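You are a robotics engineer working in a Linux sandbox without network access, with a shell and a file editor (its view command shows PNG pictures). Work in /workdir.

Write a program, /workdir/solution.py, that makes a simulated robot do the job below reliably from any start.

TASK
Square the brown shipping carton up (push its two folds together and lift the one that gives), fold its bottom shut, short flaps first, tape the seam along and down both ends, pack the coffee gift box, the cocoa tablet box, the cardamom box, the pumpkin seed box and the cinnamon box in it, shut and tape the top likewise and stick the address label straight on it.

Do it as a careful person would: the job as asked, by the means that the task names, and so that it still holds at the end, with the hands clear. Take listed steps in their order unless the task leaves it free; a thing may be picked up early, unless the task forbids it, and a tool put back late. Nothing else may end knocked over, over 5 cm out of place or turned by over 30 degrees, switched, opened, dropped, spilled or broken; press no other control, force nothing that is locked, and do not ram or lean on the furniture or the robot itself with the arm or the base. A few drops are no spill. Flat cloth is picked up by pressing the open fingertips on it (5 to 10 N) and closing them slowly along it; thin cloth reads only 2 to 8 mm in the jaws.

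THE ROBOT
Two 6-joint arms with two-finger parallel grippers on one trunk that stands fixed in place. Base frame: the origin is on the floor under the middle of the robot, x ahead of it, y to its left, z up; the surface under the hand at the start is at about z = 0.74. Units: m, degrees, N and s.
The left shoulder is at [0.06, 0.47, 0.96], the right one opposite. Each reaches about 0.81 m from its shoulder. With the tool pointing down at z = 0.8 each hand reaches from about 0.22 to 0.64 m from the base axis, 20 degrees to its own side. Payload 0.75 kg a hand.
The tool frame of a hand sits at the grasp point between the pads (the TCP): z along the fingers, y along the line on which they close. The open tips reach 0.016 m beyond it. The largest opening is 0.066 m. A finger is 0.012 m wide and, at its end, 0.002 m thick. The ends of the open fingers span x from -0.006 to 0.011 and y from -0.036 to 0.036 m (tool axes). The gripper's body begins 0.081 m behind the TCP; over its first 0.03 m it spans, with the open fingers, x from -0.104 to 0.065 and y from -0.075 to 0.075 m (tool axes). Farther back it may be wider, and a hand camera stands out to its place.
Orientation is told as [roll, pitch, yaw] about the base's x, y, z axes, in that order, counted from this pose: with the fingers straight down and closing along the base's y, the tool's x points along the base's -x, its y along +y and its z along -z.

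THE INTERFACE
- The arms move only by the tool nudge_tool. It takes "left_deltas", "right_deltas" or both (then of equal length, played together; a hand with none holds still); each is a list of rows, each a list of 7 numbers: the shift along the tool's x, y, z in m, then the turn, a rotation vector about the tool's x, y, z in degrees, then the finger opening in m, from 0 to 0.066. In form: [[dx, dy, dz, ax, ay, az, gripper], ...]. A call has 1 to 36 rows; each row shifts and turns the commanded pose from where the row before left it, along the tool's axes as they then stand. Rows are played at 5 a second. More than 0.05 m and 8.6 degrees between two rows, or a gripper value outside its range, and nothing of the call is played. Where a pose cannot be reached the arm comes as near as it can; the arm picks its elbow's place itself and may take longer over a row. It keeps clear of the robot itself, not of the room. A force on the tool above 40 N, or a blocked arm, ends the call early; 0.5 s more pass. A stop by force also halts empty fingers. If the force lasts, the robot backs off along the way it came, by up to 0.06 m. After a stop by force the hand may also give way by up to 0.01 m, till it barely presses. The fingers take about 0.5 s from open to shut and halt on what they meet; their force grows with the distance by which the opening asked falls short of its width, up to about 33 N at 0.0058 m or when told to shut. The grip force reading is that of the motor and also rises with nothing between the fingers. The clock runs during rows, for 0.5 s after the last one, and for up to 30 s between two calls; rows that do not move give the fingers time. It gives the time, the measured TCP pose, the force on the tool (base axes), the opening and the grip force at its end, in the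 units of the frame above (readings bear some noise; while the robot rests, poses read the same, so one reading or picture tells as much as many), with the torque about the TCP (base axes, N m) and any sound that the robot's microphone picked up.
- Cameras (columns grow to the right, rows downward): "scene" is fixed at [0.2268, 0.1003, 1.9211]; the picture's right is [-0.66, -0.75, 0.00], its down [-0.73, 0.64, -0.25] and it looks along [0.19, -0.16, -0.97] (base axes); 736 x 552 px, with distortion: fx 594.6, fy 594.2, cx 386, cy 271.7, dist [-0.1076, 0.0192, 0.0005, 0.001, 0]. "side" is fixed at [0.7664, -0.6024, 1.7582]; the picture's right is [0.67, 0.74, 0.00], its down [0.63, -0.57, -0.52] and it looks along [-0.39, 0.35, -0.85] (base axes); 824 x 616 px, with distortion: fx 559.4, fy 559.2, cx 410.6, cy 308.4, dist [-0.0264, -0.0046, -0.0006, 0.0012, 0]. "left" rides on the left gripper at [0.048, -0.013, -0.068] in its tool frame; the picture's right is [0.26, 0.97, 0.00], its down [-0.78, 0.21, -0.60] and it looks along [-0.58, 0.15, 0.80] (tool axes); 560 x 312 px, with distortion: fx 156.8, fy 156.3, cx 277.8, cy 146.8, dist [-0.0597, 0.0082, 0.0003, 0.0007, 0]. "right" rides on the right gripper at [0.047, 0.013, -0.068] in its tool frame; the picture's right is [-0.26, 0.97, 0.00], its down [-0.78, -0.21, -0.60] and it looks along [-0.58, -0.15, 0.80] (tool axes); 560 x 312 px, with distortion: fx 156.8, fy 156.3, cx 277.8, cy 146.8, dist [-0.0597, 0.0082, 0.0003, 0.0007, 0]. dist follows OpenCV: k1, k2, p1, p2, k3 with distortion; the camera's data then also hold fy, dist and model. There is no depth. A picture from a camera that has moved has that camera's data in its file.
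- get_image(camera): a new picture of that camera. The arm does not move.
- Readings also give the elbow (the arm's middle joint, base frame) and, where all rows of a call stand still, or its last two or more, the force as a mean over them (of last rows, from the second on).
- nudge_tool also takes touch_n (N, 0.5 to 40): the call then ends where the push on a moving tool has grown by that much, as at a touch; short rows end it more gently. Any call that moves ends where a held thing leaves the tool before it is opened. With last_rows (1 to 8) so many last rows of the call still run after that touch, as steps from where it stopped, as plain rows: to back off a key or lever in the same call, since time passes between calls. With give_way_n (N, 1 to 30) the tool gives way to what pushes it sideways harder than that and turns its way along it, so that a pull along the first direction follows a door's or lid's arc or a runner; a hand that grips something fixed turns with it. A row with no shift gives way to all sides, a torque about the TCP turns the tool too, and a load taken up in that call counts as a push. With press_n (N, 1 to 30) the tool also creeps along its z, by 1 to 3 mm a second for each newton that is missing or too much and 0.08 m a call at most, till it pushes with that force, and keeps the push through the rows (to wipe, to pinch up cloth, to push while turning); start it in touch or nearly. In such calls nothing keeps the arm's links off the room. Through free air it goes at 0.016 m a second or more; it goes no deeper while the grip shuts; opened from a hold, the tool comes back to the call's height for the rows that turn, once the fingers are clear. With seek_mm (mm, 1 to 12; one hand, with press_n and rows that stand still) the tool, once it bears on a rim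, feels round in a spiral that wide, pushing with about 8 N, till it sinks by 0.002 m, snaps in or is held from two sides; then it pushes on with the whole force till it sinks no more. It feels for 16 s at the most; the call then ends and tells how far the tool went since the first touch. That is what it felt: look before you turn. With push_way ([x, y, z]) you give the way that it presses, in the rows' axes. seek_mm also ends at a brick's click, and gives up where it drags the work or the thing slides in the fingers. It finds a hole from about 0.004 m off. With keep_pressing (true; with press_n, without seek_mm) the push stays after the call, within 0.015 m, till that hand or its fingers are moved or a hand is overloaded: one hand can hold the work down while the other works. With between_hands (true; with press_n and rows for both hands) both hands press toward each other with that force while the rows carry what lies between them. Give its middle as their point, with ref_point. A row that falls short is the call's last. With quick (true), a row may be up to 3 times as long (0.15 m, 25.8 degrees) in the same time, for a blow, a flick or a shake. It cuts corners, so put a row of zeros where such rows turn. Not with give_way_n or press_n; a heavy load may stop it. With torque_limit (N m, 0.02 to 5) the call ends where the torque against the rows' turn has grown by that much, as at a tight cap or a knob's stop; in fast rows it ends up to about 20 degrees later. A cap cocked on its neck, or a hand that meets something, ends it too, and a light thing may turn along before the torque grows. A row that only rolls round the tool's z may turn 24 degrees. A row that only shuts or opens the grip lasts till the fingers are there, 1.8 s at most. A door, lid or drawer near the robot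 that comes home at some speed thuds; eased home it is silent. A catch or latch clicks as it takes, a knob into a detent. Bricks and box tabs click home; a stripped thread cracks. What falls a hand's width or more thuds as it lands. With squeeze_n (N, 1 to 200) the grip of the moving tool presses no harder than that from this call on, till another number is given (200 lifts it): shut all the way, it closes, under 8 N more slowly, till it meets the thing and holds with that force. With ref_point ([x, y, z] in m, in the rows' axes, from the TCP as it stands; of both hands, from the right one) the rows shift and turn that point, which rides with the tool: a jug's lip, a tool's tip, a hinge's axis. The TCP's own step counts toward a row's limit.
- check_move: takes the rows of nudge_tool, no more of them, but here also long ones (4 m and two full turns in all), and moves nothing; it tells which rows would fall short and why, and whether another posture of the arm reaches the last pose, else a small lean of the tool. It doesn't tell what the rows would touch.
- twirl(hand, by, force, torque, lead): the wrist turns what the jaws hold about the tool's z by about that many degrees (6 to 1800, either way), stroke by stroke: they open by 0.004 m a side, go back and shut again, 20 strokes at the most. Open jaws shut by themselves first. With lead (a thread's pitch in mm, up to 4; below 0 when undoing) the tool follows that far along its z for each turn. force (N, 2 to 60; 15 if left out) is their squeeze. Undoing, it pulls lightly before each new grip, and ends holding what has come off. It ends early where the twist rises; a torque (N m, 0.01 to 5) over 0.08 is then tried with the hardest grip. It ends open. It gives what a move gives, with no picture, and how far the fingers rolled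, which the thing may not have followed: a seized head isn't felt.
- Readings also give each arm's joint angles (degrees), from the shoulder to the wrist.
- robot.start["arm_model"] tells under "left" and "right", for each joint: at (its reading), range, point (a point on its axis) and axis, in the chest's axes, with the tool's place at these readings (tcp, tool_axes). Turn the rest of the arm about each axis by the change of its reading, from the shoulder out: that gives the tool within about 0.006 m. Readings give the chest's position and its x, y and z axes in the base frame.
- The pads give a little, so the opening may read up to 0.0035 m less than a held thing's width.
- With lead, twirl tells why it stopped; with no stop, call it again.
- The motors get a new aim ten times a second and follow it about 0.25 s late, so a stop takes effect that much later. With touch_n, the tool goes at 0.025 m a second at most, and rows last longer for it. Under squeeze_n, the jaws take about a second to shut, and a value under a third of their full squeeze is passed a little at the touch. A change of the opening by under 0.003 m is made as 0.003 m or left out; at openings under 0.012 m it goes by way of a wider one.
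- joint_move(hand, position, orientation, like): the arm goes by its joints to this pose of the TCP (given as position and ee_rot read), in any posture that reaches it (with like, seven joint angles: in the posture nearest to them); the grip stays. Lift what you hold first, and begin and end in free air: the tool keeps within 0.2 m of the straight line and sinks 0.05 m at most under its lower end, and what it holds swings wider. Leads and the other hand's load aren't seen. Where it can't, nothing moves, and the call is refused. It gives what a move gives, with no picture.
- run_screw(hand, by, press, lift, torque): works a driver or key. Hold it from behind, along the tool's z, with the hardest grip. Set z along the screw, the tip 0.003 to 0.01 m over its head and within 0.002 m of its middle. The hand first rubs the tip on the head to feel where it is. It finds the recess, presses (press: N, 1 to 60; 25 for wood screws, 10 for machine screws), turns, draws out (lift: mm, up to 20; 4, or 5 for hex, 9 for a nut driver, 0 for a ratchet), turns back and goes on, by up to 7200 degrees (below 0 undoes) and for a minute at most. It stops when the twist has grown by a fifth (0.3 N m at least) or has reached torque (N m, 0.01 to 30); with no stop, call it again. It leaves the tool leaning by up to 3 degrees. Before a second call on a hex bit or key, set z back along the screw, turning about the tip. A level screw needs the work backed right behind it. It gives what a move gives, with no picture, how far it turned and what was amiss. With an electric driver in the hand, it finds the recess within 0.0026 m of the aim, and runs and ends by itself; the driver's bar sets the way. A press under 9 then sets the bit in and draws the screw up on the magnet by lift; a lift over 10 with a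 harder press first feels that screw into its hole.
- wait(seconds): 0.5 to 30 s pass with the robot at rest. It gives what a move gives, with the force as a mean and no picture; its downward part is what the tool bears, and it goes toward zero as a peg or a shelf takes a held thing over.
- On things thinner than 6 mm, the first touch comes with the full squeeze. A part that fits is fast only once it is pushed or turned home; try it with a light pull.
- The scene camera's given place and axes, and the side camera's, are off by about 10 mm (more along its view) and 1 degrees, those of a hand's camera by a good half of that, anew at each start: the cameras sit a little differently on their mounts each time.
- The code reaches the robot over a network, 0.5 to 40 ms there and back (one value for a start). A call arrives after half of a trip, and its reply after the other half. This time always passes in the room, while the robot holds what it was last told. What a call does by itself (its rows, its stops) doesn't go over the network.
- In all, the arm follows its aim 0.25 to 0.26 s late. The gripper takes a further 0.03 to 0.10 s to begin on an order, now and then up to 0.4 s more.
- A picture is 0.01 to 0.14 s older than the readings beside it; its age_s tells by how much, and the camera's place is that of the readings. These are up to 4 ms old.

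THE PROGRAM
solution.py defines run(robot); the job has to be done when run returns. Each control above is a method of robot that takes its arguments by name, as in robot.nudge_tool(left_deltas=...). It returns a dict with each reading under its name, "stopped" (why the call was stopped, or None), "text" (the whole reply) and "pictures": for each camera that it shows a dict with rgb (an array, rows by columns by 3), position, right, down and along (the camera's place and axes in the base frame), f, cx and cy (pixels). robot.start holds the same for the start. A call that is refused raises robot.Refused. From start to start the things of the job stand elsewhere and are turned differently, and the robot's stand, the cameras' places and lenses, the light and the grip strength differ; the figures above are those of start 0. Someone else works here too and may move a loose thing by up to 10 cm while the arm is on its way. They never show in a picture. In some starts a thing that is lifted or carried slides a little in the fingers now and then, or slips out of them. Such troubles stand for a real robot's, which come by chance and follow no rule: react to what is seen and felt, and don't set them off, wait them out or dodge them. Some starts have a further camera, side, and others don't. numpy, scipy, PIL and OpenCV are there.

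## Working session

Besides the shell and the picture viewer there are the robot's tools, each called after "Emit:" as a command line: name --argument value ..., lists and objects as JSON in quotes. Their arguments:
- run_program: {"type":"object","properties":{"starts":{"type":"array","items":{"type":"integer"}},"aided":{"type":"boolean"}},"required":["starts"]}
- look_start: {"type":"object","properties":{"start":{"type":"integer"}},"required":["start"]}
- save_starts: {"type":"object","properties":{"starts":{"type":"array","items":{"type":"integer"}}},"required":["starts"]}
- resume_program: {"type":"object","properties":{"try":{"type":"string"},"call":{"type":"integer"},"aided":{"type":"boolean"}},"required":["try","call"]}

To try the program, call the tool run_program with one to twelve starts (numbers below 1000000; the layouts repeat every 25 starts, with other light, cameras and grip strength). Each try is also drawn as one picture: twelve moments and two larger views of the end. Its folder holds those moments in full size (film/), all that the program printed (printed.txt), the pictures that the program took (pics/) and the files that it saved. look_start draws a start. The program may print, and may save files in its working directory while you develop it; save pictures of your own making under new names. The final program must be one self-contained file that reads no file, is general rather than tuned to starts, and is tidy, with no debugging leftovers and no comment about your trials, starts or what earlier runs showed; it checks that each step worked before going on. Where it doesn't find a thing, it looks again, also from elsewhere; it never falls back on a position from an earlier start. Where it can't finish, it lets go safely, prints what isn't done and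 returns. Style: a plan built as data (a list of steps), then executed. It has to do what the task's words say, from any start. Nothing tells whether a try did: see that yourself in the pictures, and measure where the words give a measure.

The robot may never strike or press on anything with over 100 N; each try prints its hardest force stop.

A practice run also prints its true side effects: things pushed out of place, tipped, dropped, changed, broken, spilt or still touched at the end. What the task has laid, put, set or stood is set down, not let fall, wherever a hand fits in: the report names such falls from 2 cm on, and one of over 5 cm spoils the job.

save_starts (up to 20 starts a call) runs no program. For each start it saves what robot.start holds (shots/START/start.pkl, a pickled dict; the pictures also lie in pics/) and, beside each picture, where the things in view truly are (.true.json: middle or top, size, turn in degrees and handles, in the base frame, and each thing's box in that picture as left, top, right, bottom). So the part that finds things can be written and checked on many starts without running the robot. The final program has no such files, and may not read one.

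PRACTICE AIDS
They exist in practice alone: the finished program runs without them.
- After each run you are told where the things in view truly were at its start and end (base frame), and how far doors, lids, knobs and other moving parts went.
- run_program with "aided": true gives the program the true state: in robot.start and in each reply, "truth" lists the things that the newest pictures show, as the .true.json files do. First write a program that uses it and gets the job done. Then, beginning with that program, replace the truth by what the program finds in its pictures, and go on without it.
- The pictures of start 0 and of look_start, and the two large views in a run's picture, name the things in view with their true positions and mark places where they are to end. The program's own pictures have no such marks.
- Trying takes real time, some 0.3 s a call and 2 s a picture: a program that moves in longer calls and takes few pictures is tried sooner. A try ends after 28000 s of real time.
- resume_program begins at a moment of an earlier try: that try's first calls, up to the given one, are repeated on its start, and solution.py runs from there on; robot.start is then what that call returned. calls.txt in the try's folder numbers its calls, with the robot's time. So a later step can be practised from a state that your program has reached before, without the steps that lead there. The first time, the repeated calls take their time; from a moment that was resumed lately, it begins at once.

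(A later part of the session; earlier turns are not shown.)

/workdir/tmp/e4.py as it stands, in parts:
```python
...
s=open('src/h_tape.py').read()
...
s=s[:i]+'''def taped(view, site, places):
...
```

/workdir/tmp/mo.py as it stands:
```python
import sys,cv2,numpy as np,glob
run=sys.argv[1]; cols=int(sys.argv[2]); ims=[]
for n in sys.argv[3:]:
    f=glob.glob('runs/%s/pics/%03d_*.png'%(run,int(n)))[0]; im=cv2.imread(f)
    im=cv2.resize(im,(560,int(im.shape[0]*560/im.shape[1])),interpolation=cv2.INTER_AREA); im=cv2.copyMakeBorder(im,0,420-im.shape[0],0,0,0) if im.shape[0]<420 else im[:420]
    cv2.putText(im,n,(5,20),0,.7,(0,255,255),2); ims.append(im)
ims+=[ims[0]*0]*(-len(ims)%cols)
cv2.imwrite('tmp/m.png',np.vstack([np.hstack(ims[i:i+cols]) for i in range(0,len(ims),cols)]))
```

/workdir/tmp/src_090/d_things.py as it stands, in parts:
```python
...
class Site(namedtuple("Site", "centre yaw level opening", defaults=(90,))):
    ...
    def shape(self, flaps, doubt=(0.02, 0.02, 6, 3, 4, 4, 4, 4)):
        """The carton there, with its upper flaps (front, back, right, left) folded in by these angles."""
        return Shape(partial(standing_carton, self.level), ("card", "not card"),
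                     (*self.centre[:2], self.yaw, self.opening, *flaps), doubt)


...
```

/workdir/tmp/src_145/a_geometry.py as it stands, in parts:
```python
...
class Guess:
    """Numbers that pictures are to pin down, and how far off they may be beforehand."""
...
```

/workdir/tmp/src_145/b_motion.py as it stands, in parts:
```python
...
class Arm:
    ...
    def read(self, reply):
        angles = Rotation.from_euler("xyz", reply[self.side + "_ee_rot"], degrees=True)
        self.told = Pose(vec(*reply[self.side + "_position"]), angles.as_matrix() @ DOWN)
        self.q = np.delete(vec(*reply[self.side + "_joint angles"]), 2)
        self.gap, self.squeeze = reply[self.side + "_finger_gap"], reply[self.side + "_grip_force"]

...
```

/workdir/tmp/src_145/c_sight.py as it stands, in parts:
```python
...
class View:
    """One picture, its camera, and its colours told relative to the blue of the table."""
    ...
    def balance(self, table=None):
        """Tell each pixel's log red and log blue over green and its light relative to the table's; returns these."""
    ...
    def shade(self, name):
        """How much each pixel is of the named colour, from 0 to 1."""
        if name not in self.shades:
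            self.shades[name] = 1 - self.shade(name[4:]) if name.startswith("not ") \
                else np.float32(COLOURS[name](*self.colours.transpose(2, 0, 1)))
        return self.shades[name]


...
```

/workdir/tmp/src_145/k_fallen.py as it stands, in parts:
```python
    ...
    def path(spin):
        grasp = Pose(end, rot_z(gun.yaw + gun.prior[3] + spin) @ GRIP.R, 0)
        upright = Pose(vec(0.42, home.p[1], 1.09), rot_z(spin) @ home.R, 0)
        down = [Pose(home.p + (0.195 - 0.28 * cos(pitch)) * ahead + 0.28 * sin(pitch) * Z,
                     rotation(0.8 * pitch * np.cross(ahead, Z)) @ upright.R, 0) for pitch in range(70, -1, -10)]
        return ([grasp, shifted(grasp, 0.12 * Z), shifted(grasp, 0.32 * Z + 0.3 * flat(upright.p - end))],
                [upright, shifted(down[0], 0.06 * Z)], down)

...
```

View /workdir/tmp/m.png

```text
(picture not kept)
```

```bash
cd /workdir; cmp solution.py runs/148_start90023/solution.py && cmp solution.py runs/145_start90011/solution.py && echo "solution.py is the version of the last 24 tries"; grep -n -E '^(import|from) |open\(|pickle|truth|imwrite|\blog\(|inhand|TODO' solution.py; grep -n 'print(' solution.py; ls runs/148_start90021/pics | grep png | sed 's/.png//' | awk -F_ '$1>=460' | tr '\n' ' '; echo; sed -n '/def hover_over/,/^$/p;/def find_again/,/^$/p' src/e_job.py; grep -n "is not to be found" src/*.py; sed -n 1,60p src/j_label.py
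```

```text
solution.py is the version of the last 24 tries
5:import re
6:from collections import namedtuple
7:from copy import deepcopy
8:from functools import partial
10:import cv2
11:import numpy as np
12:from scipy import ndimage
13:from scipy.spatial.transform import Rotation
575:        logs = np.log(cv2.GaussianBlur(self.rgb, (0, 0), 0.7) + 8)
2077:            print("While letting go:", trouble)
2129:            print("Trouble:", trouble)
2138:            print("Not done:", "; ".join(name for name, _ in PLAN[index:]))
2140:    print("The carton is packed, taped and labelled.")
462_scene 464_left 465_right 468_scene 471_left 473_left 475_scene 479_left 481_left 483_scene 487_left 489_left 491_scene 494_left 496_left 502_scene 503_left 504_right 507_scene 510_left 512_left 514_scene 517_left 519_left 521_scene 525_left 527_left 529_scene 532_left 534_left 540_scene 541_left 542_right 545_scene 548_left 563_scene 588_scene 
    def hover_over(self, name, arm, grasp, height):
        """Bring the hand over a loose thing, wherever it has been put meanwhile; returns the pose in which to take it."""
        shape, move = self.loose[name], partial(self.rig.swing_one, arm)
        for _ in range(4):
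            move(PARKED)
            view = self.eyes.look()
            if name not in self.update(view):
                self.find(view, name)
            aimed, centre, yaw = grasp(shape), shape.centre, shape.yaw
            move([backed(aimed, 0.12), backed(aimed, height)])
            self.rig.settle(arm.side)
            view = self.eyes.look(arm.side)
            found = self.find(view, name)
            if found and norm(shape.centre - centre) < 0.025 and abs(wrap(shape.yaw - yaw)) < 20:
                seen(self, name, view)
                turn = rot_z(shape.yaw - yaw)
                return Pose(shape.centre + turn @ (aimed.p - centre), turn @ aimed.R, aimed.gap)
            move(backed(aimed, 0.12))
            if not found:
                self.find(self.eyes.look(arm.side), name)
        raise Trouble(f"the {name} is not to be found")

src/e_job.py:132:        raise Trouble(f"the {name} is not to be found")
src/k_fallen.py:29:    require(max(merits) > 0.05, "the tape gun is not to be found")


# --------------------------------------------------------------------------- the label

LABEL_LENGTH, LABEL_BITE, LABEL_ACROSS = 0.114, 0.013, 0.04


def pinching_label(point, yaw, pitch, gap=0):
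    """The fingertips one above the other at the point, pointing toward yaw."""
    return tips_at(point, aim(heading(yaw) * cos(pitch) - Z * sin(pitch), y=-Z), gap)


def label_end(label):
    return label.blocks[0, 0] + (LABEL_LENGTH / 2 - LABEL_BITE) * heading(label.yaw)


def take_label(job):
    rig, arm, label = job.rig, job.rig.left, job.loose["address label"]
    job.hover_over("address label", arm, lambda shape: tips_at(label_end(shape), pointing(shape.yaw + 180, 55, -1), OPEN), 0.06)
    back, grasp = heading(label.yaw), pinching_label(label_end(label), label.yaw + 180, 20, 0.03)
    ready = shifted(grasp, 0.035 * back)
    rig.swing(left=[arm.start_of([shifted(ready, 0.06 * Z), ready, grasp])])
    rig.move(left=ready)
    rig.settle("left")
    rig.move(left=grasp, step=0.008)
    rig.settle("left")
    labellog('at')
    rig.grip(left=0)
    job.taken = Taken(arm, "address label", grasp)
    rig.move(left=[shifted(grasp, drawn * back + up * Z, 0) for drawn, up in ((0.02, 0.02), (0.06, 0.07))], step=0.005)
    rig.move(left=shifted(grasp, 0.08 * back + 0.16 * Z, 0), step=0.015)
    labellog('up')


def sloping_label(z, x, y, yaw, slope):
    """The label, from the point at which it is pinched."""
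    axes = rot_z(yaw) @ rot_y(slope)
    return block(vec(x, y, z) + (LABEL_LENGTH / 2 - LABEL_BITE) * axes[:, 0], axes, (LABEL_LENGTH / 2, 0.038, 0.0002))[None]


def rubbing(site, along, across, up, gap=0):
    return tips_at(site.at(along, across, LONG_HINGE + SHEET / 2 + up), pointing(site.yaw - 90, 58), gap)


def stick_label(job):
    """Lay the label down beside the seam, free end first, and press it on before letting go."""
    rig, arm, site = job.rig, job.rig.left, job.site
    free, yaw, offset = LABEL_LENGTH - LABEL_BITE, site.yaw - 180, 0 * Z

    def laying(slope, up=0, back=0, gap=0):
        point = site.at(free * cos(slope) - LABEL_LENGTH / 2 + back, LABEL_ACROSS, LONG_HINGE + 0.004 + free * sin(slope) + up)
        return pinching_label(point - offset, yaw, 28, gap)

    rig.move(left=shifted(laying(39), 0.05 * Z + 0.1 * site.across), step=0.02, turn=5)
    rig.move(left=laying(39, 0.025))
    rig.settle("left")
    view = job.glance()
    require(view, "the carton is not where it was")
    label = Shape(partial(sloping_label, arm.tips[2]), ("white", "not white"), (*arm.tips[:2], yaw, 39), (0.008, 0.008, 8, 3))
    sightings = fit([(view, label)], [label], (12, 6, 3))
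```

```bash
cd /workdir && python tmp/mo.py 148_start90021 4 0 468 471 473 479 487 494 496 510 532 545 548 && python - <<'E'
import cv2
im=cv2.imread('/workdir/tmp/m.png'); cv2.imwrite('/workdir/tmp/m.png',cv2.resize(im,None,fx=.75,fy=.75,interpolation=cv2.INTER_AREA))
E
sed -n '/    def find(/,/    def hover_over/p' src/e_job.py
```

```text
    def find(self, view, name, least=FOUND):
        """Look for a loose thing where it was, and then all over the table beside the carton; returns whether it shows."""
        shape, before = self.loose[name], self.loose[name].value.copy()
        merit, place = self.match_at(view, name, around(shape, 0.012, 0.004, 12, 4))
        confirmed(self, name, view, merit)
        if merit < SURE:
            rival, elsewhere = self.match_at(view, name, self.all_over(view, name))
            if rival > merit + 0.1 and clearance(shape.blocks, self.carton.blocks)[0] > -0.025:
                merit, place = rival, elsewhere
        put(shape, place if merit > least else before)
        return merit > least

    def update(self, view):
        """Follow up the loose things whose places are in sight; returns those found."""
        return [name for name, shape in self.loose.items()
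                if view.shows(shape.blocks[0, 0] + CROSS @ shape.blocks[0, 1:]).all() and self.find(view, name)]

    def hover_over(self, name, arm, grasp, height):
```

View /workdir/tmp/m.png

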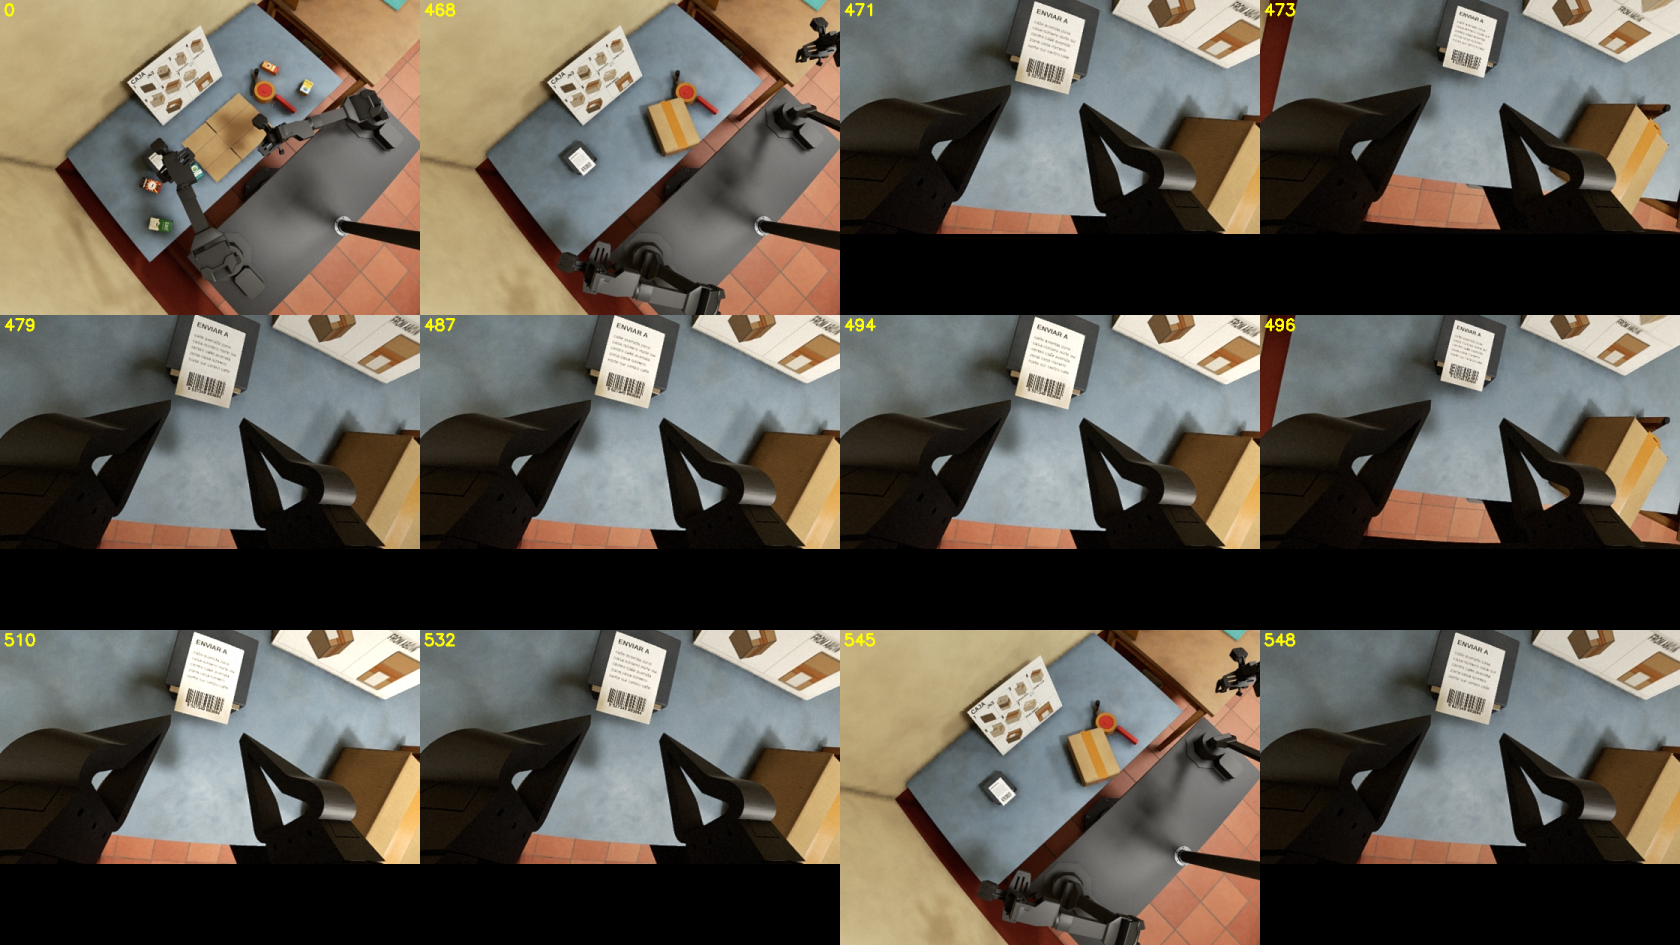

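```bash
cd /workdir && sed -n '/^class View/,/^class Sighting/p' src/c_sight.py | head -150; grep -n -i "white" src/*.py; sed -n '/    def match_at/,/    def find(/p' src/e_job.py; grep -n "FOUND, \|SURE" src/*.py | head -4; sed -n '/^class Eyes/,/^def \|^class [A-DF-Z]/p' src/*.py | head -70
```

```text
class View:
    """One picture, its camera, and its colours told relative to the blue of the table."""

    def __init__(self, picture, arm, guesses):
        self.rgb = picture["rgb"].astype(np.float32)
        self.focal = vec(picture["f"], picture.get("fy", picture["f"]))
        self.centre = vec(picture["cx"], picture["cy"])
        self.dist = vec(*picture.get("dist", [0] * 5))
        self.given = Pose(vec(*picture["position"]), np.array([picture["right"], picture["down"], picture["along"]]).T)
        self.arm, self.guesses = arm, guesses
        if arm:
            self.told, self.q, self.gap = arm.told, arm.q, arm.gap
            self.given = Pose((self.given.p - arm.told.p) @ arm.told.R, arm.told.R.T @ self.given.R)
        self.state = self.tool = self.eye = self.axes = self.colours = None
        self.shades = {}
        self.place()

    def place(self):
        """Put the camera where the guesses have it: the first moves it on its mount, the last with its hand."""
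        state = np.concatenate([guess.value for guess in self.guesses])
        if not np.array_equal(state, self.state):
            self.state, self.eye, self.axes = state, self.given.p + state[:3], rotation(state[3:6]) @ self.given.R
            if self.arm:
                p, R, _ = self.arm.corrected(self.told, self.q)
                self.tool = Pose(p + state[-6:-3], rotation(state[-3:]) @ R)
                self.eye, self.axes = self.tool.p + self.tool.R @ self.eye, self.tool.R @ self.axes

    def project(self, points):
        local = (points - self.eye) @ self.axes
        x, y = np.clip(local[..., :2] / np.maximum(local[..., 2:], 1e-3), -3.5, 3.5).T
        k1, k2, p1, p2, k3 = self.dist
        r = x * x + y * y
        radial = 1 + r * (k1 + r * (k2 + r * k3))
        return np.array([x * radial + 2 * p1 * x * y + p2 * (r + 2 * x * x),
                         y * radial + p1 * (r + 2 * y * y) + 2 * p2 * x * y]).T * self.focal + self.centre

    def rays(self, pixels):
        ideal = ((np.asarray(pixels, float) - self.centre) / self.focal).reshape(-1, 1, 2)
        plain = cv2.undistortPointsIter(ideal, np.eye(3), self.dist, None, None, (cv2.TERM_CRITERIA_COUNT, 20, 0))
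        return np.insert(plain[:, 0], 2, 1, axis=1) @ self.axes.T

    def sample(self, image, pixels):
        """The image's values at pixels, given as an array of rows of points."""
        parts = [cv2.remap(image, np.float32(pixels[at:at + 30000]), None, cv2.INTER_LINEAR) for at in range(0, len(pixels), 30000)]
        return np.concatenate(parts) if parts else np.zeros(pixels.shape[:2] + image.shape[2:])

    def hide(self, blocks):
        """Note which pixels the blocks stand before."""
        height, width = self.rgb.shape[:2]
        pixels = grid(np.arange(2, height, 4), np.arange(2, width, 4))[:, ::-1]
        covered = covers(blocks, self.eye, self.rays(pixels)).reshape(len(range(2, height, 4)), -1)
        clear = cv2.resize(np.float32(~covered), (width, height))
        clear[[0, -1]] = clear[:, [0, -1]] = 0
        self.shades["clear"] = cv2.erode(np.float32(clear > 0.5), np.ones((7, 7)))

    def shows(self, points):
        ahead = (points - self.eye) @ self.axes[:, 2] > 0.02
        return ahead & (self.sample(self.shades["clear"], self.project(points)[:, None])[:, 0] > 0.5)

    def balance(self, table=None):
        """Tell each pixel's log red and log blue over green and its light relative to the table's; returns these."""
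        logs = np.log(cv2.GaussianBlur(self.rgb, (0, 0), 0.7) + 8)
        colours = np.dstack([logs[..., 0] - logs[..., 1], logs[..., 2] - logs[..., 1], logs.mean(2)])
        shown = WORK_AREA[self.shows(WORK_AREA)]
        if len(shown) > 100:
            seen = self.sample(colours, self.project(shown)[:, None])[:, 0]
            seen = seen[seen[:, 2] > np.percentile(seen[:, 2], 90) - 0.8]
            blueness = seen[:, 1] - seen[:, 0]
            if table is None:
                table = np.median(seen[blueness > np.percentile(blueness, 85) - 0.15], axis=0)
            alike = seen[np.linalg.norm(seen[:, :2] - table[:2], axis=1) < 0.12]
            if len(alike) > 30:
                table = vec(*table[:2], np.median(alike[:, 2]))
        self.colours = np.float32(colours - table)
        glare = cv2.GaussianBlur(ramp(self.rgb.max(2), 238, 252) * ramp(self.rgb.min(2), 200, 230), (0, 0), 0.7)
        self.colours[..., :2] += glare[..., None] * (WHITE - self.colours[..., :2])
        return table

    def shade(self, name):
        """How much each pixel is of the named colour, from 0 to 1."""
        if name not in self.shades:
            self.shades[name] = 1 - self.shade(name[4:]) if name.startswith("not ") \
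                else np.float32(COLOURS[name](*self.colours.transpose(2, 0, 1)))
        return self.shades[name]


COLOURS = {
    "table": lambda red, blue, light: (ramp(np.abs(red - blue + 0.04 + 0.05 * light), 0.2, 0.13) * ramp(np.abs(red + blue), 0.17, 0.09)
                                       * ramp(light, -1.4, -1.1)),
    "card": lambda red, blue, light: (ramp(red - blue + 0.3 * np.minimum(light, 0), 0.25, 0.38) * ramp(red - blue, 1.7, 1.45)
                                      * ramp(red, -0.05, 0.05) * ramp(blue + 0.6 * red, 0.05, -0.05) * ramp(light, -2.3, -2)),
    "red": lambda red, blue, light: ramp(red + 0.6 * blue, 0.35, 0.55),
    "tape": lambda red, blue, light: ndimage.grey_closing(ramp(red - blue, 0.85, 1.15), 7),  # across its glints
    "dark": lambda red, blue, light: ramp(light, -0.55, -0.85),
    "white": lambda red, blue, light: (np.maximum(ramp(light, -0.25, 0.05) * ramp(red - blue, 0.05, 0.11), ramp(light, 0.15, 0.24))
                                       * ramp(red - blue, 0.5, 0.42)),
}


class Shape(Guess):
    """A thing made of blocks, which follow from some numbers; the first three are x, y and yaw."""

    def __init__(self, build, colours, value, spread):
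        super().__init__(value, spread)
        self.build, self.colours, self.built = build, colours, (None, None)

    @property
    def blocks(self):
        if self.built[0] != tuple(self.value):
            self.built = tuple(self.value), self.build(*self.value)
        return self.built[1]

    @property
    def centre(self):
        return flat(self.value)

    @property
    def yaw(self):
        return self.value[2]

    def outline(self, view, spacing=0.008):
        """A function that gives points along its outline in the view; their tangents, and the way outward."""
        blocks, index, local, along = self.blocks, [], [], []
        for number, lengths in enumerate(np.linalg.norm(blocks[:, 1:], axis=2)):
            for axis, count in enumerate((2 * lengths / spacing).astype(int)):
                for corner in ((1, 1), (1, -1), (-1, 1), (-1, -1)):
                    local += [(1, *corner[:axis], (2 * k + 1) / count - 1, *corner[axis:]) for k in range(count)]
                index += [number] * 4 * count
                along += [axis + 1] * 4 * count
        index, local = np.array(index), np.array(local)
        points, tangents = np.einsum("nk,nkd->nd", local, blocks[index]), blocks[index, along]
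        rays = points - view.eye
        aside = np.cross(rays, tangents)
        aside /= np.linalg.norm(aside, axis=1)[:, None]
        hair = aside * np.linalg.norm(rays, axis=1)[:, None] * 0.4 / view.focal[0]
        this, that = covers(blocks, view.eye, rays + hair), covers(blocks, view.eye, rays - hair)
        keep = (this != that) & view.shows(points)
        index, local = index[keep], local[keep]
        return (lambda: np.einsum("nk,nkd->nd", local, self.blocks[index]), tangents[keep],
                np.where(this[:, None], -aside, aside)[keep])


class Fingers:
    """The outline of the open fingers in their own hand's camera, the nearer finger first."""
    colours = ("dark", "not dark")
    CORNERS = np.array([[(0.0143, 0.0415, -0.009), (0.0084, 0.0325, TIP), (-0.0028, 0.033, TIP), (-0.017, 0.0368, -0.024)],
                        [(0.0155, -0.0352, -0.009), (0.008, -0.0325, TIP), (-0.0024, -0.033, TIP), (-0.0016, -0.0267, -0.024)]])

    def outline(self, view):
        corners, steps = self.CORNERS * (1, view.arm.sign, 1), np.r_[0:0.9:12j, 1.25:1.75:4j, 2.08:2.99:14j]
src/c_sight.py:6:WHITE = (0.11, -0.09)  # the tint that overexposed pixels have lost
src/c_sight.py:94:        self.colours[..., :2] += glare[..., None] * (WHITE - self.colours[..., :2])
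src/c_sight.py:113:    "white": lambda red, blue, light: (np.maximum(ramp(light, -0.25, 0.05) * ramp(red - blue, 0.05, 0.11), ramp(light, 0.15, 0.24))
src/e_job.py:22:                      "address label": Shape(lying_label, ("white", "not white"), (0.45, 0, 0), LOOSE),
src/e_job.py:93:        return turned(spots("white", 0.815), np.arange(90, 270, 8))
src/j_label.py:59:    label = Shape(partial(sloping_label, arm.tips[2]), ("white", "not white"), (*arm.tips[:2], yaw, 39), (0.008, 0.008, 8, 3))
    def match_at(self, view, name, places):
        """Put a loose thing at that one of the places which suits the view best; returns how well it does, and the place."""
        shape = self.loose[name]
        merit = recognise(view, shape, printed(name), places) if name in BOXES else search([view], shape, places, 0.007)
        return merit, tuple(shape.value)

    def all_over(self, view, name):
        """The places on the table where the view has the colour of a loose thing."""
        spots = partial(spots_of, view, self.carton.blocks, self.near_edge)
        if name in BOXES:
            return turned(spots("not table", TABLE + BOXES[name].size[2]), np.arange(0, 360, 12))
        if name == "tape gun":
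            return turned(spots("red", 0.78), np.arange(0, 360, 8))
        return turned(spots("white", 0.815), np.arange(90, 270, 8))

    def find(self, view, name, least=FOUND):
src/e_job.py:7:GLIMPSED, FOUND, SURE = 0.2, 0.55, 0.78  # shares of a thing's outline or look that match
src/e_job.py:100:        if merit < SURE:
src/i_pack.py:147:    require(not job.find(view, name, SURE if held_to_the_end else FOUND), f"the {name} is not in the carton")
class Eyes:
    """Takes pictures and keeps what is known of the cameras."""

    def __init__(self, rig):
        self.rig = rig
        self.scene = Guess([0] * 6, [0.008, 0.008, 0.012, 0.7, 0.7, 0.7])
        self.tables = {}  # the table's colour in each camera

    def look(self, camera="scene"):
        return self.view(camera, self.rig.call("get_image", camera=camera)["pictures"][camera])

    def view(self, camera, picture):
        own = self.rig.arms.get(camera)
        slack = Guess([0] * 6, [0.0007] * 3 + [0.12] * 3)
        view = View(picture, own, [own.mount, own.offsets, own.seat, slack] if own else [self.scene])
        view.hide(np.vstack([arm.blocks(arm.q, arm.gap)[np.r_[:6, 11] if arm is own else slice(None)]
                             for arm in self.rig.arms.values()]))
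        self.tables[camera] = view.balance(self.tables.get(camera))
        return view


# --------------------------------------------------------------------------- the things of the job

LENGTH, WIDTH, FLAP, SHEET = 0.24, 0.17, 0.085, 0.0035  # the carton
LONG_HINGE, SHORT_HINGE = 0.051, 0.047  # from the middle of its walls
LYING = TABLE + SHEET / 2  # the level of the front wall while the carton lies on it
ON_FLAPS = TABLE + LONG_HINGE + FLAP  # the level of the walls' middle, as the carton stands
ON_END = TABLE + (LENGTH + SHEET) / 2
ON_BOTTOM = TABLE + LONG_HINGE + SHEET / 2
UP, SHORTS_IN, SHUT = (0, 0, 0, 0), (0, 0, 90, 90), (90, 90, 90, 90)  # the front, back, right and left upper flaps

# A box's print has 13 strips from end to end. Each has four cells from the edge to the middle line,
# and each cell three digits to the base 36 for its red, blue and light.
Box = namedtuple("Box", "size print")
BOXES = {
    "coffee gift box": Box((0.1, 0.054, 0.04),
        "ebegchfbffbe fbeiekifkifk fbeiekifljgm eadhdihdihdi eadgchgcigci eadd9dd9dd9d fbeeaefbffae "
        "jflkgnkfmkgn miqmirminmhk mirmirmirmiq mirmirmirmir mirmirmirmir mirmirmiqmiq"),
    "cardamom box": Box((0.07, 0.046, 0.03),
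        "bifeiiiinkio cigiinlgplfp dihkhpldmkak dihjhojdkjbj cigihmiejidh ciggikjhnjgm iimiinkiokip "
        "ljqljqljqljq ljrljrljrljr ljqljrljrliq hilhilhilhil bifbigdiidii aiebigdiidih"),
    "pumpkin seed box": Box((0.075, 0.048, 0.032),
        "nann8mn8mn8n n8lo6ko6kn7k n8mn7ln7ln7m n8nn7nn7nn7m n8nn7on6mn6m n9nn7on7nn7n mbomapmapmao "
        "mgqmgrmeplco ljrlirlfokcm ljsljrkinkhn ljslkrjlniml ljsljskkqklp ljrljsljrljr"),
    "cinnamon box": Box((0.09, 0.04, 0.028),
        "xhgxhiwhixhi xggxfiwfjwfi tdjtcjtcktdk oenofpofqngq oeonfpnfqngq qalqampbmpbm qakpbnoepnfp "
        "pdmngqnhpoho ofonhoqfjseh oenogoqflrfk qblpdnofopfo q9kq9lpbmpcn qakq9lpcnpdo"),
    "cocoa tablet box": Box((0.095, 0.052, 0.036),
        "tbisacrd9qea xbftagubcsce wbgsdkpgoohp sdkohqmirmir qfmmirmionil qgmmirmirmjr seknhqmismis "
        "vbhsdkogpnhq wceubgubgsci seardcrdbrdc ohhnhmnhmnhm pg7pf9ofaofa qg0pf5pf9pf8"),
}

PLATE = span((-0.3, -0.7, TABLE), (0.185, 0.7, 0.83))  # on which the arms stand
LOOSE = (0.03, 0.03, 10)  # how far a thing may be off the place where it is looked for


def carton_blocks(opening, bottom_flaps=(0,) * 4, top_flaps=(0,) * 4):
```

```bash
cd /workdir && cat > tmp/lab_white.py <<'E'
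"""the label's colour in the hand pictures, relative to the table's in that camera's first pictures"""
exec(open('/workdir/dev/h.py').read())
import glob
def load(r,n,c):
    j=json.load(open('%s/pics/%03d_%s.json'%(r,n,c))); j['rgb']=cv2.imread('%s/pics/%03d_%s.png'%(r,n,c))[:,:,::-1]
    v=View(j,None,[Guess([0]*6,[1]*6)]); m=np.ones(v.rgb.shape[:2],np.float32); m[[0,-1]]=0; m[:,[0,-1]]=0
    m[cv2.GaussianBlur(v.rgb.mean(2),(0,0),2)<35]=0; v.shades['clear']=m; return v
out=[]
for r in sorted(glob.glob('/workdir/runs/14[0258]_*')+glob.glob('/workdir/runs/139_*')):
    L=sorted(int(os.path.basename(f)[:3]) for f in glob.glob(r+'/pics/*_left.png'))
    table=load(r,L[1],'left').balance()
    for n in ([471,479,510,548] if '90021' in r else [L[-1]]):
        v=load(r,n,'left'); v.balance(table)
        w=v.rgb.mean(2)[10:110,235:330]; k=w>np.percentile(w,60); c=v.colours[10:110,235:330][k]
        out.append((np.median(c[:,0]-c[:,1]),r[-9:],n,np.percentile(c[:,0]-c[:,1],[10,90]).round(2),np.median(c[:,2]).round(2),v.shade('white')[10:110,235:330][k].mean().round(2),round(table[1]-table[0],2)))
out.sort(key=lambda o:-o[0])
for o in out[:14]+out[-2:]: print('%.2f'%o[0],*o[1:])
print(len(out),np.percentile([o[0] for o in out],[5,25,50,75,95]).round(2))
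E
python tmp/lab_white.py; sed -n 56,110p src/j_label.py
```

```text
0.22 start6010 470 [0.21 0.23] 0.51 1.0 0.2
0.21 tart90003 495 [0.21 0.22] 0.52 1.0 0.19
0.21 tart90017 458 [0.2  0.22] 0.59 1.0 0.14
0.21 start6005 465 [0.2  0.22] 0.47 1.0 0.1
0.20 tart70036 496 [0.2 0.2] 0.46 1.0 0.16
0.20 tart90013 500 [0.19 0.2 ] 0.39 1.0 0.15
0.20 tart90016 441 [0.18 0.2 ] 0.37 1.0 0.06
0.20 tart80061 479 [0.2  0.21] 0.4 1.0 0.15
0.20 start6003 483 [0.19 0.2 ] 0.39 1.0 0.01
0.20 tart90014 475 [0.18 0.2 ] 0.35 1.0 0.03
0.20 tart90006 460 [0.19 0.24] 0.41 1.0 0.08
0.20 tart90008 489 [0.19 0.21] 0.49 1.0 0.17
0.20 tart90022 476 [0.19 0.2 ] 0.32 1.0 0.02
0.20 tart90019 478 [0.18 0.2 ] 0.19 1.0 0.06
0.09 start6017 463 [0.08 0.1 ] 0.39 1.0 0.03
0.08 tart70016 455 [0.07 0.09] 0.36 1.0 0.05
57 [0.12 0.16 0.19 0.2  0.21]
    rig.settle("left")
    view = job.glance()
    require(view, "the carton is not where it was")
    label = Shape(partial(sloping_label, arm.tips[2]), ("white", "not white"), (*arm.tips[:2], yaw, 39), (0.008, 0.008, 8, 3))
    sightings = fit([(view, label)], [label], (12, 6, 3))
    log('held', mm(label.centre - flat(arm.tips)), label.value[2:] - (yaw, 0), match(sightings))
    labellog('held')
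    require(match(sightings) > 0.4, "the label is not between the fingers")
    site, offset = job.site, label.centre - flat(arm.tips)
    yaw += wrap(site.yaw - 180 - label.yaw)
    rig.move(left=laying(39, 0.015), step=0.006)
    rig.settle("left")
    rig.move(left=[laying(slope) for slope in (39, 33, 25, 15, 5, 0)], step=0.004)
    labellog('laid')
    rig.swing(right=rubbing(site, -0.022, LABEL_ACROSS, 0.06, 0.05))
    rig.move(right=rubbing(site, -0.022, LABEL_ACROSS, -0.01, 0.05), step=0.008)
    job.taken = None
    rig.grip(left=0.008)
    rig.move(left=laying(0, 0.003, 0.03, 0.008), step=0.003)
    labellog('drawn')
    rig.move(laying(0, 0.04, 0.06), rubbing(site, -0.022, LABEL_ACROSS, 0.04), step=0.012)


def rub_label(job):
    """Rub the label on, lane by lane, while the left hand keeps the carton from sliding."""
    rig, site = job.rig, job.site
    holding = on_seam(site, -0.022, 0.1, 0.06, 0, 55, 20)
    rig.swing(left=shifted(holding, 0.07 * Z))
    rig.move(left=holding, step=0.01)
    for across in LABEL_ACROSS + vec(0, -0.027, 0.027):
        rig.move(right=rubbing(site, -0.05, across, 0.025), step=0.012)
        rig.settle("right")
        rig.move(right=[rubbing(site, along, across, up) for along, up in ((-0.05, -0.005), (0.058, -0.005), (0.05, 0.025))], step=0.008)
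        labellog('rubbed'); angles()
    rig.back_off(0.12)
    rig.swing(PARKED, PARKED)
    view, site = job.glance(), job.site
    require(view, "the carton is not where it was")
    label = Shape(partial(lying_label, z=site.level + LONG_HINGE + SHEET / 2), ("not card", "card"),
                  (*site.at(0, LABEL_ACROSS, 0)[:2], site.yaw), LOOSE)
    found = match(fit([(view, label)], [label], (14, 7, 3)))
    log('label', found, mm((label.centre - site.centre) @ np.c_[site.along, site.across]), wrap(label.yaw - site.yaw))
    require(found > FOUND and abs(wrap(label.yaw - site.yaw)) < 5, "the label does not lie straight on the carton")
```

```bash
cd /workdir && printf "exec(open('/workdir/dev/h.py').read())\ndef run(robot): drive(robot,None,None,2)\n" > solution.py
```

```text
(no output)
```

Emit:
run_program --starts '[90021]' --aided true

```text
start 90021: the program ran to its end; ended at 1103 s after 472 calls; force stops 0; side effects: none; picture: runs/149_start90021/film.png
truly, at the start (base frame, m): brown shipping carton middle [0.47, 0.165, 0.742], turned -90.0 degrees; coffee gift box middle [0.366, 0.616, 0.76], turned 128.0 degrees; brown shipping carton inside top [0.425, 0.165, 0.828], turned -90.0 degrees; cocoa tablet box middle [0.543, 0.53, 0.758], turned 120.0 degrees; cardamom box middle [0.441, 0.321, 0.755], turned -99.0 degrees; pumpkin seed box middle [0.384, -0.411, 0.756], turned -163.0 degrees; cinnamon box middle [0.597, -0.351, 0.754], turned 107.0 degrees; address label middle [0.58, 0.41, 0.815], turned -90.0 degrees; brown shipping carton back bottom flap middle [0.376, -0.005, 0.752], turned to 0.0 degrees (shut 90.0, open 0.0); brown shipping carton right bottom flap middle [0.38, -0.04, 0.745], turned to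 -0.0 degrees (shut 90.0, open 0.0); label feeder middle [0.606, 0.41, 0.777], turned -90.0 degrees; brown shipping carton back wall middle [0.47, -0.005, 0.752], turned to 178.0 degrees (shut 90.0, open 0.0); brown shipping carton front bottom flap middle [0.376, 0.165, 0.742], turned to 0.0 degrees (shut 90.0, open 0.0); brown shipping carton right wall middle [0.47, -0.04, 0.745], turned to 2.0 degrees (shut 90.0, open 0.0); brown shipping carton left bottom flap middle [0.38, 0.2, 0.749], turned to 0.0 degrees (shut 90.0, open 0.0); brown shipping carton left wall middle [0.47, 0.2, 0.749], turned to 2.0 degrees (shut 90.0, open 0.0)
truly, at the end (base frame, m): brown shipping carton middle [0.384, -0.11, 0.792], turned 154.0 degrees; coffee gift box middle [0.455, -0.099, 0.767], turned -112.0 degrees; brown shipping carton inside top [0.422, -0.032, 0.748], turned 154.0 degrees; cocoa tablet box middle [0.351, -0.049, 0.765], turned 65.0 degrees; cardamom box middle [0.405, 0.034, 0.762], turned -113.0 degrees; pumpkin seed box middle [0.49, -0.013, 0.763], turned 65.0 degrees; cinnamon box middle [0.49, -0.027, 0.793], turned 66.0 degrees; address label middle [0.446, 0.005, 0.845], turned -116.0 degrees
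truly, parts that move: brown shipping carton back bottom flap turns from 90 (shut) to 0 (open) degrees: 0 at the start, -4.5 to 90.3 on the way, 90 at the end; brown shipping carton right bottom flap turns from 90 (shut) to 0 (open) degrees: -0 at the start, -0.7 to 172 on the way, 89.8 at the end; brown shipping carton back wall turns from 90 (shut) to 0 (open) degrees: 178 at the start, 45 to 178 on the way, 87.9 at the end; brown shipping carton front bottom flap turns from 90 (shut) to 0 (open) degrees: 0 at the start, -1.5 to 90.3 on the way, 90 at the end; brown shipping carton right wall turns from 90 (shut) to 0 (open) degrees: 2 at the start, 2 to 135 on the way, 92.1 at the end; brown shipping carton left bottom flap turns from 90 (shut) to 0 (open) degrees: 0 at the start, -1.4 to 172 on the way, 89.7 at the end; brown shipping carton left wall turns from 90 (shut) to 0 (open) degrees: 2 at the start, 2 to 135 on the way, 92.1 at the end; brown shipping carton left top flap turns from 90 (shut) to 0 (open) degrees: 0 at the start, -1.3 to 105.4 on the way, 90 at the end
```

```bash
cd /workdir && cp tmp/solution_145.py solution.py; grep -E 'addr|^   (left|right) ' runs/149_start90021/log.txt | cut -c1-200 | tail -32; sed -n 194,215p dev/h.py; sed -n '/^def search/,/^def [a-z]*(/p' src/*.py | head -40; echo; grep -h -E 'confirm.*addr hand' runs/1[234]*/log.txt | awk '$2>300{print $5}' | sort | uniq -c | awk '{printf "%s:%s ",$2,$1}'
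```

```text
  confirm 4 addr scene 0.00
  gauge [-4  3] 0.26 edge 0.264 tape [5 2] 0.7 addr [-2 -2] 0.0 coff [-1 -4] 2.5 card [-1 -2] 0.9 pump [0 3] 3.1 cinn [-2  2] -0.3 coco [-3 -3] -1.5
   left [ 0.1  0.5  0.  -2.3 -0.   0.2] [-8 -3 -2] [ 0.  -0.1] [ 7 -3 -7]
   right [ 1.  -0.3  0.5 -2.6 -0.4 -0.2] [-2  3 -2] [-0.3  0. ] [-1  7 -2]
   right tips [-18  10 -13] lag [-4  0  3] slid [-3 -2] -1.5
   right tips [  3   0 -37] lag [-1  4  2] slid [-3 -4] -1.8
   right tips [  3   0 -37] lag [-1  3  2] slid [-3 -5] -1.8
  confirm 435 addr hand 0.60
  over 435 addr [570 413] 181 err [-4  0] 0.3
    """job and the last pictures up to that call, offline"""
    run=os.path.basename(glob.glob('/workdir/runs/%s*'%run)[0]); D.record=False; D.out=sys.stdout
    n0=max(m[0] for m in loadall('/workdir/runs/%s/marks.pkl'%run) if m[0]<call); restore(None,run,n0); job=D.job
    RR=[x for x in loadall('/workdir/runs/%s/replies.pkl'%run) if n0<x[0]<=call and x[2]]; want=[n for n,k,r in RR if k=='get_image'][-count:]; V=[]
    for n,k,r in RR:
        take(r)
        if 'left_position' in r:
            for a in job.rig.arms.values(): a.read(r)
        if n in want: (cam,p),=unpack(r)['pictures'].items(); V.append(job.eyes.view(cam,p))
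    return job,V
def trueshape():
    C=ct(); up=C['R'][2,0]; e='b' if up<0 else 't'; yaw=yaw_of(C['R'][:,1]*(1 if up<0 else -1)); o='fbrl' if up<0 else 'fblr'
    return Site(flat(C['c']),yaw,ON_FLAPS if up<0 else ON_BOTTOM,C['th'] if up<0 else 180-C['th']),[C['fl'].get(w+e,0) for w in o]
def wedgelog():
    if D.dry: return
    C=ct(); site=D.job.site; a=D.job.rig.right
    if not C: return
    t=heading(yaw_of(C['R'][:,1])); t=t*np.sign(t@site.along); M=np.array([t,np.cross(t,Z),Z])
    log('   right tips',mm(M@(a.tips-C['c'])-SHORT_HINGE*Z),'lag',mm(M@a.lag),'slid',mm(M@(C['c']-site.centre))[:2],'%.1f'%wrap(yaw_of(t)-site.yaw))
lib.wedgelog=wedgelog

def guntruth():
def search(views, shape, places, grain, reaches=(8, 4, 3)):
    """Put the shape at that one of the places which suits the views best, and fit it there; returns its match."""
    if not len(places):
        return 0
    put(shape, places[np.argmax(sum(likelihoods(view, shape, places, grain) for view in views))])
    return match(fit([(view, shape) for view in views], [shape], reaches))


def recognise(view, box, look, places):

0.60:1 0.75:1 0.85:1 0.86:1 0.87:1 0.88:1 0.89:3 0.90:3 0.91:4 0.93:1 0.94:9 0.95:9 
```

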